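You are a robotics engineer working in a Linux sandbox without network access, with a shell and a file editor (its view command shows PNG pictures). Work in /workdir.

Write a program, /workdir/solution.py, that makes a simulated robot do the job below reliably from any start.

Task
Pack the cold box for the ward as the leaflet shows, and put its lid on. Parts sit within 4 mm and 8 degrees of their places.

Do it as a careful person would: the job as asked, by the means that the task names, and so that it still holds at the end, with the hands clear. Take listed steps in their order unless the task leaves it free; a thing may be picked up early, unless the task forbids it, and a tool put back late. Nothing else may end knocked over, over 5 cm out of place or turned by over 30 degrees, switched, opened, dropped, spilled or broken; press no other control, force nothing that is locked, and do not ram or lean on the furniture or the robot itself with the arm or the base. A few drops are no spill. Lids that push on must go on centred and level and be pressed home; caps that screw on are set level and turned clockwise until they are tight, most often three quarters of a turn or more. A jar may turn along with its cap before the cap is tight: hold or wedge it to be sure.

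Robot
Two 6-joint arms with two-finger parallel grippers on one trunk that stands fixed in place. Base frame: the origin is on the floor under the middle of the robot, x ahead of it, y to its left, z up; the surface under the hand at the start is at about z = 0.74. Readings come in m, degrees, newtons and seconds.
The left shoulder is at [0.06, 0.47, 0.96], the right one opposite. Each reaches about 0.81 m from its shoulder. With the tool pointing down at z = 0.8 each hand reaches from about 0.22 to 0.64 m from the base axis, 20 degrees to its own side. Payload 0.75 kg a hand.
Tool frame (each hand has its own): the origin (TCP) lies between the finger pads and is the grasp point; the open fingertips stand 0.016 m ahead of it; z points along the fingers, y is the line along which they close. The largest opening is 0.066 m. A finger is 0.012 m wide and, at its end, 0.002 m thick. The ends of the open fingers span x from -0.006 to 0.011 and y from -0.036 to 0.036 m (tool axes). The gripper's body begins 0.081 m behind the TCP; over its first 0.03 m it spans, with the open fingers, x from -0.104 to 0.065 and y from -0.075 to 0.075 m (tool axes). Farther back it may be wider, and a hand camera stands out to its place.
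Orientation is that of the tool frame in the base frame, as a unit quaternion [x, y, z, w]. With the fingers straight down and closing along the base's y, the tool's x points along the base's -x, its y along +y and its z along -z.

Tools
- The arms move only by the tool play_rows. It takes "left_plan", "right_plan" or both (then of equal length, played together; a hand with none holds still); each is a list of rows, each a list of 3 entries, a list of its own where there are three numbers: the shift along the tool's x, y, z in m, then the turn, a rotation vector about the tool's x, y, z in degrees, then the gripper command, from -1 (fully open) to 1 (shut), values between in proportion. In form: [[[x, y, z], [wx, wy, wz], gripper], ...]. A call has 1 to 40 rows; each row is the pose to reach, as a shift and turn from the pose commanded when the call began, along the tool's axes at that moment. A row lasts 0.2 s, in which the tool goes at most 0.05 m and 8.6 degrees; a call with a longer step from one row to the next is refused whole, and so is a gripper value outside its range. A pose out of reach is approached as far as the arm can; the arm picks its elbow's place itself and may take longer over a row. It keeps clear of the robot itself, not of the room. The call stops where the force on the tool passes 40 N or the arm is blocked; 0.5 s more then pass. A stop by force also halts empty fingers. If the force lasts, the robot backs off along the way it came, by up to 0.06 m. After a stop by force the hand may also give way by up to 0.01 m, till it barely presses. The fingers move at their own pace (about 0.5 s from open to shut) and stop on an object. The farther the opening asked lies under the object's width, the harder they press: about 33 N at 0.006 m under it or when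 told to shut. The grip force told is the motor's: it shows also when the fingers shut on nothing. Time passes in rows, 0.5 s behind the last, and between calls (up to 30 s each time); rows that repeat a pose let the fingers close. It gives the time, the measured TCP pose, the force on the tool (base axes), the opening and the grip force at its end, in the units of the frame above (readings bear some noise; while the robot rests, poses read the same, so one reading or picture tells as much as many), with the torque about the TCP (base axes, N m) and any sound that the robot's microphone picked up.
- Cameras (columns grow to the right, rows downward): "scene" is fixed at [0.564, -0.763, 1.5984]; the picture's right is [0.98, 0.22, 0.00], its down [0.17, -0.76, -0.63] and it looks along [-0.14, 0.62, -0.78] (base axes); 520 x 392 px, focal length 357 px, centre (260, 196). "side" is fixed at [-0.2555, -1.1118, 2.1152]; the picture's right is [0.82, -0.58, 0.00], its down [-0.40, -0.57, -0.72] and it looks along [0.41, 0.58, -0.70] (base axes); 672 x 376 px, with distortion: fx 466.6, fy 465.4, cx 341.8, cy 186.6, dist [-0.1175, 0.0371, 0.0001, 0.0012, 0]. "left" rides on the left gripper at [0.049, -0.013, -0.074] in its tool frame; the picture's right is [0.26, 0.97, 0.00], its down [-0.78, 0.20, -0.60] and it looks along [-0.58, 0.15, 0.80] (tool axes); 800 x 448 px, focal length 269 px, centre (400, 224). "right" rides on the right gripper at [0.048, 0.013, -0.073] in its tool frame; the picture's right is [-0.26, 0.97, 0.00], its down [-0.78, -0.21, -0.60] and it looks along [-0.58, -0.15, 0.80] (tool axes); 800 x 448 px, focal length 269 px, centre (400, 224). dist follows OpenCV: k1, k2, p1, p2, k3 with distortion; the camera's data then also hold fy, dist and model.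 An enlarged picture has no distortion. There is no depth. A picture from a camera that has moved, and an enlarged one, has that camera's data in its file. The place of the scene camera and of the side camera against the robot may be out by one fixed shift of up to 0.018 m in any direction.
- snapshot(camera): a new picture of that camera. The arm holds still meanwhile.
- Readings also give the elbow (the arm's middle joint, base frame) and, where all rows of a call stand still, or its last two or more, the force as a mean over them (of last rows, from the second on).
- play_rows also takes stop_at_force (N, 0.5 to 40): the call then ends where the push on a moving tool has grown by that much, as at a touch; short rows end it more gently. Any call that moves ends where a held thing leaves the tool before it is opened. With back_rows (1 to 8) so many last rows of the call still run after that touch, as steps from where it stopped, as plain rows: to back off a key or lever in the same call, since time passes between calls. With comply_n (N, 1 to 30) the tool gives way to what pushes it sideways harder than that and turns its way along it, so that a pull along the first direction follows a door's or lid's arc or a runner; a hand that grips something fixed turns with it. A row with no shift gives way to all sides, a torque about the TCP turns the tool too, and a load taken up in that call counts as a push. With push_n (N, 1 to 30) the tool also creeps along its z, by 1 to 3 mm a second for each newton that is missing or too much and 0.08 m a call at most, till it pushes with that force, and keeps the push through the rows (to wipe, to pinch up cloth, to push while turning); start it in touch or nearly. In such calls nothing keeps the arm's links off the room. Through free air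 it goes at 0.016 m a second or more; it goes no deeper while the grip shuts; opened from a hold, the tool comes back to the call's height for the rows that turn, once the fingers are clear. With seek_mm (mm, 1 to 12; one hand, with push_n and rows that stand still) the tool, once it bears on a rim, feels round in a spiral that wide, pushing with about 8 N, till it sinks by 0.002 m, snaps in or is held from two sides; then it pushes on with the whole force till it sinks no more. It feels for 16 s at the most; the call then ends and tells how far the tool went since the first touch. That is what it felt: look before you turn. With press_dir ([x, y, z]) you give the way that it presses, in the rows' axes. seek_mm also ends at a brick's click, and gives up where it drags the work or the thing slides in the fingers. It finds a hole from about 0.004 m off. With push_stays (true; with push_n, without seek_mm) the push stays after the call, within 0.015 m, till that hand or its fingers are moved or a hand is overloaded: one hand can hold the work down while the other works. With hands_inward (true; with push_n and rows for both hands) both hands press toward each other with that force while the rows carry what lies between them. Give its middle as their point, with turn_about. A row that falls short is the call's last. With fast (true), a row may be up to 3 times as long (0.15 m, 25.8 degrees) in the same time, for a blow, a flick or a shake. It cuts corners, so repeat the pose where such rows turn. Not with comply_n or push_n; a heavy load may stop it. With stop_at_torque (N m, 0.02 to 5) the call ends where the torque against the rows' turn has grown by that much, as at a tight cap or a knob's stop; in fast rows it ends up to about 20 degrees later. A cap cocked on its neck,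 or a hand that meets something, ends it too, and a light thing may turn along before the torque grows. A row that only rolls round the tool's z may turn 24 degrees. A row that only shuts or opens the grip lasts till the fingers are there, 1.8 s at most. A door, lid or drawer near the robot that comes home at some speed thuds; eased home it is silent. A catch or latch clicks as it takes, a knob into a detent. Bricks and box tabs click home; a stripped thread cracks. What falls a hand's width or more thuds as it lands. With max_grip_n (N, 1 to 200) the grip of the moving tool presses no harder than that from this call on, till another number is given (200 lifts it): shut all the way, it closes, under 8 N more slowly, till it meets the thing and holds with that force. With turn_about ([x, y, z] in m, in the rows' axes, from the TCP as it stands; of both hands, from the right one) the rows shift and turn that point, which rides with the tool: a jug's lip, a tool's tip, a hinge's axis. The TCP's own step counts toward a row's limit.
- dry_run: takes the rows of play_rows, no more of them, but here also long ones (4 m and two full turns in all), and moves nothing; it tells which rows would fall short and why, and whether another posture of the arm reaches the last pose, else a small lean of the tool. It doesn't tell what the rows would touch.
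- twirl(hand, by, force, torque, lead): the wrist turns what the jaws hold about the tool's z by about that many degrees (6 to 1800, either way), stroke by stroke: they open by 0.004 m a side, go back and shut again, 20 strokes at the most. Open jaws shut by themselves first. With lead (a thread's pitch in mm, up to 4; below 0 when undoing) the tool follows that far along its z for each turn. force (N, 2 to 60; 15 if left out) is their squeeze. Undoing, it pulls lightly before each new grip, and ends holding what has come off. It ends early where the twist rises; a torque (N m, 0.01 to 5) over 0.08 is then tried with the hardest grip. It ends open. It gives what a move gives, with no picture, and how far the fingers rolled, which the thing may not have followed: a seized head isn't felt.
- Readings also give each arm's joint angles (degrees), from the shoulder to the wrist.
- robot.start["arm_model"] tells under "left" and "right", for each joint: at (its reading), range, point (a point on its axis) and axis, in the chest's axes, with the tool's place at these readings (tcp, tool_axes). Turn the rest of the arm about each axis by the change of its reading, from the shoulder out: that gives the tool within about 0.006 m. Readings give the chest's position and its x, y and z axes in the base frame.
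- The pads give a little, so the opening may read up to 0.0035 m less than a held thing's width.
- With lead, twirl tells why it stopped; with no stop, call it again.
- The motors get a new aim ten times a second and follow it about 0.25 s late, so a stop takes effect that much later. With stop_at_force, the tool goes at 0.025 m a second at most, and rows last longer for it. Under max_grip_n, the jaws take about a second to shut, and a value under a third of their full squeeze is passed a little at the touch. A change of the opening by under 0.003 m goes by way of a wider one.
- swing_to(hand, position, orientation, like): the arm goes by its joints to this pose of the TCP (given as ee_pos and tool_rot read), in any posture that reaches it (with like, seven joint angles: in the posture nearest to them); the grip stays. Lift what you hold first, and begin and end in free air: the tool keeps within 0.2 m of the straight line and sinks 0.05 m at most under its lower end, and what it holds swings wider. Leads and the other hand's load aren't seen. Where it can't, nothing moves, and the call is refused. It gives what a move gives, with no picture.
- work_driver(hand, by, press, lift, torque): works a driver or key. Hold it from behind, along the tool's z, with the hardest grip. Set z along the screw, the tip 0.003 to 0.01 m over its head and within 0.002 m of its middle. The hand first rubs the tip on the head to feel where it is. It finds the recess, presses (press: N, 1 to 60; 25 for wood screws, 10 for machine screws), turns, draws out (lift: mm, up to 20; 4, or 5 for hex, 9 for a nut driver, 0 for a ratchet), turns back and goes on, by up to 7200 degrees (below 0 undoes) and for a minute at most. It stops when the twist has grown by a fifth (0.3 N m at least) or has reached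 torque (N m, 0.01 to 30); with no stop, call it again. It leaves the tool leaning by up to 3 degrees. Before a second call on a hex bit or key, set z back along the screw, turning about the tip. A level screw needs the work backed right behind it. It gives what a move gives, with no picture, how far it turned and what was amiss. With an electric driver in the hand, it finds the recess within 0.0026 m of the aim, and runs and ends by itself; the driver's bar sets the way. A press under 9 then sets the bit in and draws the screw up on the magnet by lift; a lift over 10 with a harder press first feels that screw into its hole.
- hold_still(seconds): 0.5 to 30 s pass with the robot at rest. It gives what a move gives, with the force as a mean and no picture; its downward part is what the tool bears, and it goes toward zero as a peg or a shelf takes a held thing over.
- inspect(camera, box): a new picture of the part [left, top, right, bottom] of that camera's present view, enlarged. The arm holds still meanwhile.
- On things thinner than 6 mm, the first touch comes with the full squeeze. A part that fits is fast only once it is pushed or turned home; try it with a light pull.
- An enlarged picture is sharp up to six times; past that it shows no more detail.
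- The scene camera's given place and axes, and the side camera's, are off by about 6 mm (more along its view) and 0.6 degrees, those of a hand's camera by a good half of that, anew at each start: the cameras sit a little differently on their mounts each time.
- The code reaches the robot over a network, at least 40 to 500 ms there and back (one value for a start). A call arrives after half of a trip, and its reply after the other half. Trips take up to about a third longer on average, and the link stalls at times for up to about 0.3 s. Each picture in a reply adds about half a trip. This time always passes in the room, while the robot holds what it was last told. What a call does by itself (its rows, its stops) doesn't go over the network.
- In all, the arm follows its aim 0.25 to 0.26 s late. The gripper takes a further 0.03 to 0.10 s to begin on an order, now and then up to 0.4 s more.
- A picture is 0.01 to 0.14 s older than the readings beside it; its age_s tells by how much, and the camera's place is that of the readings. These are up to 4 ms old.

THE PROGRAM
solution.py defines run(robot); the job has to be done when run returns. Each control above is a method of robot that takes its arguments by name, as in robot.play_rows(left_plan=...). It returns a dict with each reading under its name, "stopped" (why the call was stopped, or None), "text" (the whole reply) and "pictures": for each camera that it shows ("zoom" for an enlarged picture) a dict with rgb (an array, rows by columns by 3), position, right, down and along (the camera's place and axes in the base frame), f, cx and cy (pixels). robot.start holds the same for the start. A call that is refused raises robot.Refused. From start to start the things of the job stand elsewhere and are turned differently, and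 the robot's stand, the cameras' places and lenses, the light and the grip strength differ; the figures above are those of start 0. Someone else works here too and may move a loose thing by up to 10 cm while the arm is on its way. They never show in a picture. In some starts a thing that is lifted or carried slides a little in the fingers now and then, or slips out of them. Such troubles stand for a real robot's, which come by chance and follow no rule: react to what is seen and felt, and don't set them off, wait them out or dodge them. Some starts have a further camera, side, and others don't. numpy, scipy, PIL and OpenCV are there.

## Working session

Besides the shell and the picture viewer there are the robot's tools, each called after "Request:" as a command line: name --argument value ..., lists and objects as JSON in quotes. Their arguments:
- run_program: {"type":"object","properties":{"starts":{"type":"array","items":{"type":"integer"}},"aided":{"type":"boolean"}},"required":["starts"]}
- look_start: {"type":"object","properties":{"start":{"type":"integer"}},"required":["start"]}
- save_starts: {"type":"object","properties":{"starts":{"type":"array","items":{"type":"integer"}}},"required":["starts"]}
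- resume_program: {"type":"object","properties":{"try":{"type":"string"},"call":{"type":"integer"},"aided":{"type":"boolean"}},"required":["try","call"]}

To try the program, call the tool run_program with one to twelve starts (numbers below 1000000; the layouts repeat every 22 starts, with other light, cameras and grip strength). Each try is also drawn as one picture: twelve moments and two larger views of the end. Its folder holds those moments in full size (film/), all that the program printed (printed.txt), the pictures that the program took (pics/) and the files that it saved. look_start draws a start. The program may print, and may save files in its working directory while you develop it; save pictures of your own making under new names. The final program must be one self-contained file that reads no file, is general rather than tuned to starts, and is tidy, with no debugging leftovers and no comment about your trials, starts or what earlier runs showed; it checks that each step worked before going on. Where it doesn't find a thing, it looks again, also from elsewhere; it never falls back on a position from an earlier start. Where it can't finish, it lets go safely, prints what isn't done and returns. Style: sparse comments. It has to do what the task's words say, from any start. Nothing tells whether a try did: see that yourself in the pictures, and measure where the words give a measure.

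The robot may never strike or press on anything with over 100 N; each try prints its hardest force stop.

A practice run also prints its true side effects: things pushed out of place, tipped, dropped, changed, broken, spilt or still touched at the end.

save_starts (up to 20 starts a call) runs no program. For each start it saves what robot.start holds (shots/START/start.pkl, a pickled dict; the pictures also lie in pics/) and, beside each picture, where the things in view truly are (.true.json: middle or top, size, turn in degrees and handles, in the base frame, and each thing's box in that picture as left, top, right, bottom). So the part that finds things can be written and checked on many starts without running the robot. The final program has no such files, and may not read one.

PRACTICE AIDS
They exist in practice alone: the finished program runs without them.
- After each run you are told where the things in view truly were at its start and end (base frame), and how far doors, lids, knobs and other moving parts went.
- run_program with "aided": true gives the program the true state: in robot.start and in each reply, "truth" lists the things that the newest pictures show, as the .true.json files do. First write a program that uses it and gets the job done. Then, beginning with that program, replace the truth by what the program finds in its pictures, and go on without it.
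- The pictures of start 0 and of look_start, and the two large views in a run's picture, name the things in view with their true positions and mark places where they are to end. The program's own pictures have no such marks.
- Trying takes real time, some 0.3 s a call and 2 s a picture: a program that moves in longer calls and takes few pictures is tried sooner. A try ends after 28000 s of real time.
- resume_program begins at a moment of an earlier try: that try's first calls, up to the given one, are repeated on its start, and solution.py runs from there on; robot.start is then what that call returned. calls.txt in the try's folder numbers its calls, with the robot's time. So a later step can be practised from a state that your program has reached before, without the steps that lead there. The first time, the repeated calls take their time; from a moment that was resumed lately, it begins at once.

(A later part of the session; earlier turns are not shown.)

Request:
run_program --starts '[0,17,5,1]' --aided true

```text
start 0: the program ran to its end; ended at 480 s after 245 calls; force stops 0; side effects: none; picture: runs/013_start0/film.png
truly, at the start (base frame, m): cold box middle [0.468, -0.058, 0.79], turned -177.0 degrees; vial insert middle [0.568, 0.215, 0.782], turned -90.0 degrees; insulin vial middle [0.43, 0.161, 0.775], turned 93.0 degrees; insulin vial middle [0.555, 0.117, 0.775], turned 173.0 degrees; insulin vial middle [0.624, 0.361, 0.769], turned -68.0 degrees; temperature logger middle [0.545, 0.071, 0.77], turned 64.0 degrees; cool pack middle [0.505, -0.375, 0.783], turned -90.0 degrees; cool pack middle [0.505, -0.532, 0.777], turned 80.0 degrees; cold box lid middle [0.53, -0.269, 0.769], turned 0.0 degrees; cold dose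 board middle [0.525, 0.185, 0.749], turned -90.0 degrees; cool pack board middle [0.525, -0.325, 0.743], turned -90.0 degrees
truly, at the end (base frame, m): cold box middle [0.342, -0.037, 0.79], turned -164.0 degrees; vial insert middle [0.342, -0.038, 0.792], turned -164.0 degrees; insulin vial middle [0.363, -0.002, 0.793], turned 56.0 degrees; insulin vial middle [0.378, -0.059, 0.793], turned 170.0 degrees; insulin vial middle [0.321, -0.076, 0.793], turned -128.0 degrees; temperature logger middle [0.305, -0.018, 0.794], turned 16.0 degrees; cool pack middle [0.268, -0.057, 0.793], turned -164.0 degrees; cool pack middle [0.418, -0.014, 0.793], turned -164.0 degrees; cold box lid middle [0.53, -0.269, 0.769], turned 0.0 degrees; cool pack board middle [0.525, -0.325, 0.743], turned -90.0 degrees
Stopped: a vial insert was not found. Not in place: vial insert, lid.
calls 245 t 480 cpu 88

start 17: the program ran to its end; ended at 784 s after 381 calls; force stops 0; side effects: none; picture: runs/013_start17/film.png
truly, at the start (base frame, m): cold box middle [0.525, 0.024, 0.79], turned -168.0 degrees; vial insert middle [0.506, 0.423, 0.781], turned -127.0 degrees; insulin vial middle [0.315, 0.217, 0.769], turned 19.0 degrees; insulin vial middle [0.546, 0.321, 0.775], turned -54.0 degrees; insulin vial middle [0.593, 0.222, 0.775], turned -59.0 degrees; temperature logger middle [0.409, 0.209, 0.746], turned 108.0 degrees; cool pack middle [0.505, -0.275, 0.783], turned -90.0 degrees; cool pack middle [0.552, -0.407, 0.78], turned 28.0 degrees; cold box lid middle [0.53, -0.169, 0.769], turned 0.0 degrees; cold dose board middle [0.535, 0.305, 0.749], turned -78.0 degrees; cool pack board middle [0.525, -0.225, 0.743], turned -90.0 degrees
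truly, at the end (base frame, m): cold box middle [0.466, 0.099, 0.79], turned -166.0 degrees; vial insert middle [0.506, 0.423, 0.781], turned -127.0 degrees; insulin vial middle [0.315, 0.217, 0.769], turned 19.0 degrees; insulin vial middle [0.546, 0.321, 0.775], turned -54.0 degrees; insulin vial middle [0.593, 0.222, 0.775], turned -59.0 degrees; temperature logger middle [0.409, 0.209, 0.746], turned 108.0 degrees; cool pack middle [0.389, 0.079, 0.793], turned 13.0 degrees; cool pack middle [0.278, -0.082, 0.75], turned -1.0 degrees; cold box lid middle [0.519, -0.14, 0.769], turned -1.0 degrees; cool pack board middle [0.525, -0.225, 0.743], turned -90.0 degrees; cold dose board middle [0.535, 0.305, 0.749], turned -78.0 degrees
Traceback (most recent call last):
  File "solution.py", line 1965, in run
    real_run(Recorder(robot))
    ~~~~~~~~^^^^^^^^^^^^^^^^^
  File "solution.py", line 1879, in run
    job.pack()
    ~~~~~~~~^^
  File "solution.py", line 1861, in pack
    self.carry_out(self.plan.choose(kind))
    ~~~~~~~~~~~~~~^^^^^^^^^^^^^^^^^^^^^^^^
  File "solution.py", line 1705, in carry_out
    if not self.take(move):
           ~~~~~~~~~^^^^^^
  File "solution.py", line 1654, in take
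    self.go(arm, arm.solve(backed(G, APPROACH))[0])
    ~~~~~~~^^^^^^^^^^^^^^^^^^^^^^^^^^^^^^^^^^^^^^^^
  File "solution.py", line 1559, in go
    if arm.swing(self.plan.route(arm, q)):
       ~~~~~~~~~^^^^^^^^^^^^^^^^^^^^^^^^^
  File "solution.py", line 869, in swing
    return self.follow(np.stack([np.interp(speed / speed[-1] * run[-1], run, x) for x in fine.T], 1))
           ~~~~~~~~~~~^^^^^^^^^^^^^^^^^^^^^^^^^^^^^^^^^^^^^^^^^^^^^^^^^^^^^^^^^^^^^^^^^^^^^^^^^^^^^^^
  File "solution.py", line 818, in follow
    if self.send(poses[:n])["stopped"]:
       ~~~~~~~~~^^^^^^^^^^^
  File "solution.py", line 794, in send
    reply = self.robot.play_rows(**{self.side + "_plan": rows}, **options)
  File "solution.py", line 1948, in call
    if self.n > LIMIT: raise RuntimeError('call budget')
                       ^^^^^^^^^^^^^^^^^^^^^^^^^^^^^^^^^
RuntimeError: call budget

calls 381 t 784 cpu 98

start 5: the program ran to its end; ended at 815 s after 381 calls; force stops 0; side effects: cold pack0 is still touched; picture: runs/013_start5/film.png
truly, at the start (base frame, m): cold box middle [0.575, 0.1, 0.79], turned -95.0 degrees; vial insert middle [0.642, 0.45, 0.781], turned 32.0 degrees; insulin vial middle [0.422, 0.382, 0.755], turned 88.0 degrees; insulin vial middle [0.432, 0.49, 0.769], turned -143.0 degrees; insulin vial middle [0.432, 0.115, 0.769], turned 126.0 degrees; temperature logger middle [0.446, 0.028, 0.77], turned 154.0 degrees; cool pack middle [0.634, -0.301, 0.783], turned 3.0 degrees; cool pack middle [0.54, -0.379, 0.777], turned -49.0 degrees; cold box lid middle [0.58, -0.119, 0.769], turned 0.0 degrees; cool pack board middle [0.575, -0.175, 0.743], turned -90.0 degrees
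truly, at the end (base frame, m): cold box middle [0.32, 0.008, 0.79], turned -98.0 degrees; vial insert middle [0.642, 0.45, 0.781], turned 32.0 degrees; insulin vial middle [0.422, 0.382, 0.755], turned 88.0 degrees; insulin vial middle [0.432, 0.49, 0.769], turned -143.0 degrees; insulin vial middle [0.408, 0.278, 0.769], turned 96.0 degrees; temperature logger middle [0.348, 0.278, 0.77], turned -91.0 degrees; cool pack middle [0.326, 0.084, 0.9], turned 82.0 degrees; cool pack middle [0.312, -0.069, 0.793], turned 82.0 degrees; cold box lid middle [0.58, -0.119, 0.769], turned 0.0 degrees; cold dose board middle [0.579, 0.336, 0.749], turned -88.0 degrees; cool pack board middle [0.575, -0.175, 0.743], turned -90.0 degrees
Traceback (most recent call last):
  File "solution.py", line 1965, in run
    real_run(Recorder(robot))
    ~~~~~~~~^^^^^^^^^^^^^^^^^
  File "solution.py", line 1879, in run
    job.pack()
    ~~~~~~~~^^
  File "solution.py", line 1861, in pack
    self.carry_out(self.plan.choose(kind))
    ~~~~~~~~~~~~~~^^^^^^^^^^^^^^^^^^^^^^^^
  File "solution.py", line 1713, in carry_out
    elif not self.seat(arm):
             ~~~~~~~~~^^^^^
  File "solution.py", line 1769, in seat
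    sight = self.hover(way)
  File "solution.py", line 1796, in hover
    view = self.look(arm)
  File "solution.py", line 1569, in look
    view = arm.picture()
  File "solution.py", line 879, in picture
    pic = self.robot.snapshot(camera=self.side)["pictures"][self.side]
          ~~~~~~~~~~~~~~~~~~~^^^^^^^^^^^^^^^^^^
  File "solution.py", line 1948, in call
    if self.n > LIMIT: raise RuntimeError('call budget')
                       ^^^^^^^^^^^^^^^^^^^^^^^^^^^^^^^^^
RuntimeError: call budget

calls 381 t 815 cpu 59

start 1: the program ran to its end; ended at 754 s after 381 calls; force stops 0; side effects: none; picture: runs/013_start1/film.png
truly, at the start (base frame, m): cold box middle [0.485, -0.087, 0.79], turned -173.0 degrees; vial insert middle [0.568, 0.215, 0.782], turned -90.0 degrees; insulin vial middle [0.614, 0.416, 0.769], turned 5.0 degrees; insulin vial middle [0.549, 0.069, 0.769], turned -83.0 degrees; insulin vial middle [0.364, 0.256, 0.769], turned 137.0 degrees; temperature logger middle [0.468, 0.061, 0.77], turned -69.0 degrees; cool pack middle [0.536, -0.551, 0.777], turned -49.0 degrees; cool pack middle [0.343, -0.282, 0.777], turned 165.0 degrees; cold box lid middle [0.53, -0.269, 0.769], turned 0.0 degrees; cold dose board middle [0.525, 0.185, 0.749], turned -90.0 degrees; cool pack board middle [0.525, -0.325, 0.743], turned -90.0 degrees
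truly, at the end (base frame, m): cold box middle [0.345, -0.004, 0.79], turned -144.0 degrees; vial insert middle [0.347, -0.004, 0.792], turned -144.0 degrees; insulin vial middle [0.353, 0.037, 0.793], turned -48.0 degrees; insulin vial middle [0.341, -0.045, 0.793], turned 18.0 degrees; insulin vial middle [0.389, -0.012, 0.793], turned 37.0 degrees; temperature logger middle [0.468, 0.061, 0.77], turned -69.0 degrees; cool pack middle [0.283, -0.05, 0.793], turned 36.0 degrees; cool pack middle [0.408, 0.043, 0.793], turned 35.0 degrees; cold box lid middle [0.53, -0.269, 0.769], turned 0.0 degrees; cold dose board middle [0.525, 0.185, 0.749], turned -90.0 degrees; cold box leaflet middle [0.777, -0.012, 0.873], turned -84.0 degrees; cool pack board middle [0.525, -0.325, 0.743], turned -90.0 degrees; teal t-shirt middle [0.793, 0.377, 0.784], its own corners (two of the hem, then the upper outer ends) [[0.887, 0.386, 0.743], [0.783, 0.358, 0.742], [0.874, 0.506, 0.752], [0.862, 0.318, 0.741]], the middle of its top edge [0.683, 0.41, 0.745], 12% lying open
Traceback (most recent call last):
  File "solution.py", line 1965, in run
    real_run(Recorder(robot))
    ~~~~~~~~^^^^^^^^^^^^^^^^^
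  File "solution.py", line 1879, in run
    job.pack()
    ~~~~~~~~^^
  File "solution.py", line 1861, in pack
    self.carry_out(self.plan.choose(kind))
    ~~~~~~~~~~~~~~^^^^^^^^^^^^^^^^^^^^^^^^
  File "solution.py", line 1705, in carry_out
    if not self.take(move):
           ~~~~~~~~~^^^^^^
  File "solution.py", line 1655, in take
    view = self.look(arm)
  File "solution.py", line 1569, in look
    view = arm.picture()
  File "solution.py", line 879, in picture
    pic = self.robot.snapshot(camera=self.side)["pictures"][self.side]
          ~~~~~~~~~~~~~~~~~~~^^^^^^^^^^^^^^^^^^
  File "solution.py", line 1948, in call
    if self.n > LIMIT: raise RuntimeError('call budget')
                       ^^^^^^^^^^^^^^^^^^^^^^^^^^^^^^^^^
RuntimeError: call budget

calls 381 t 753 cpu 125
```

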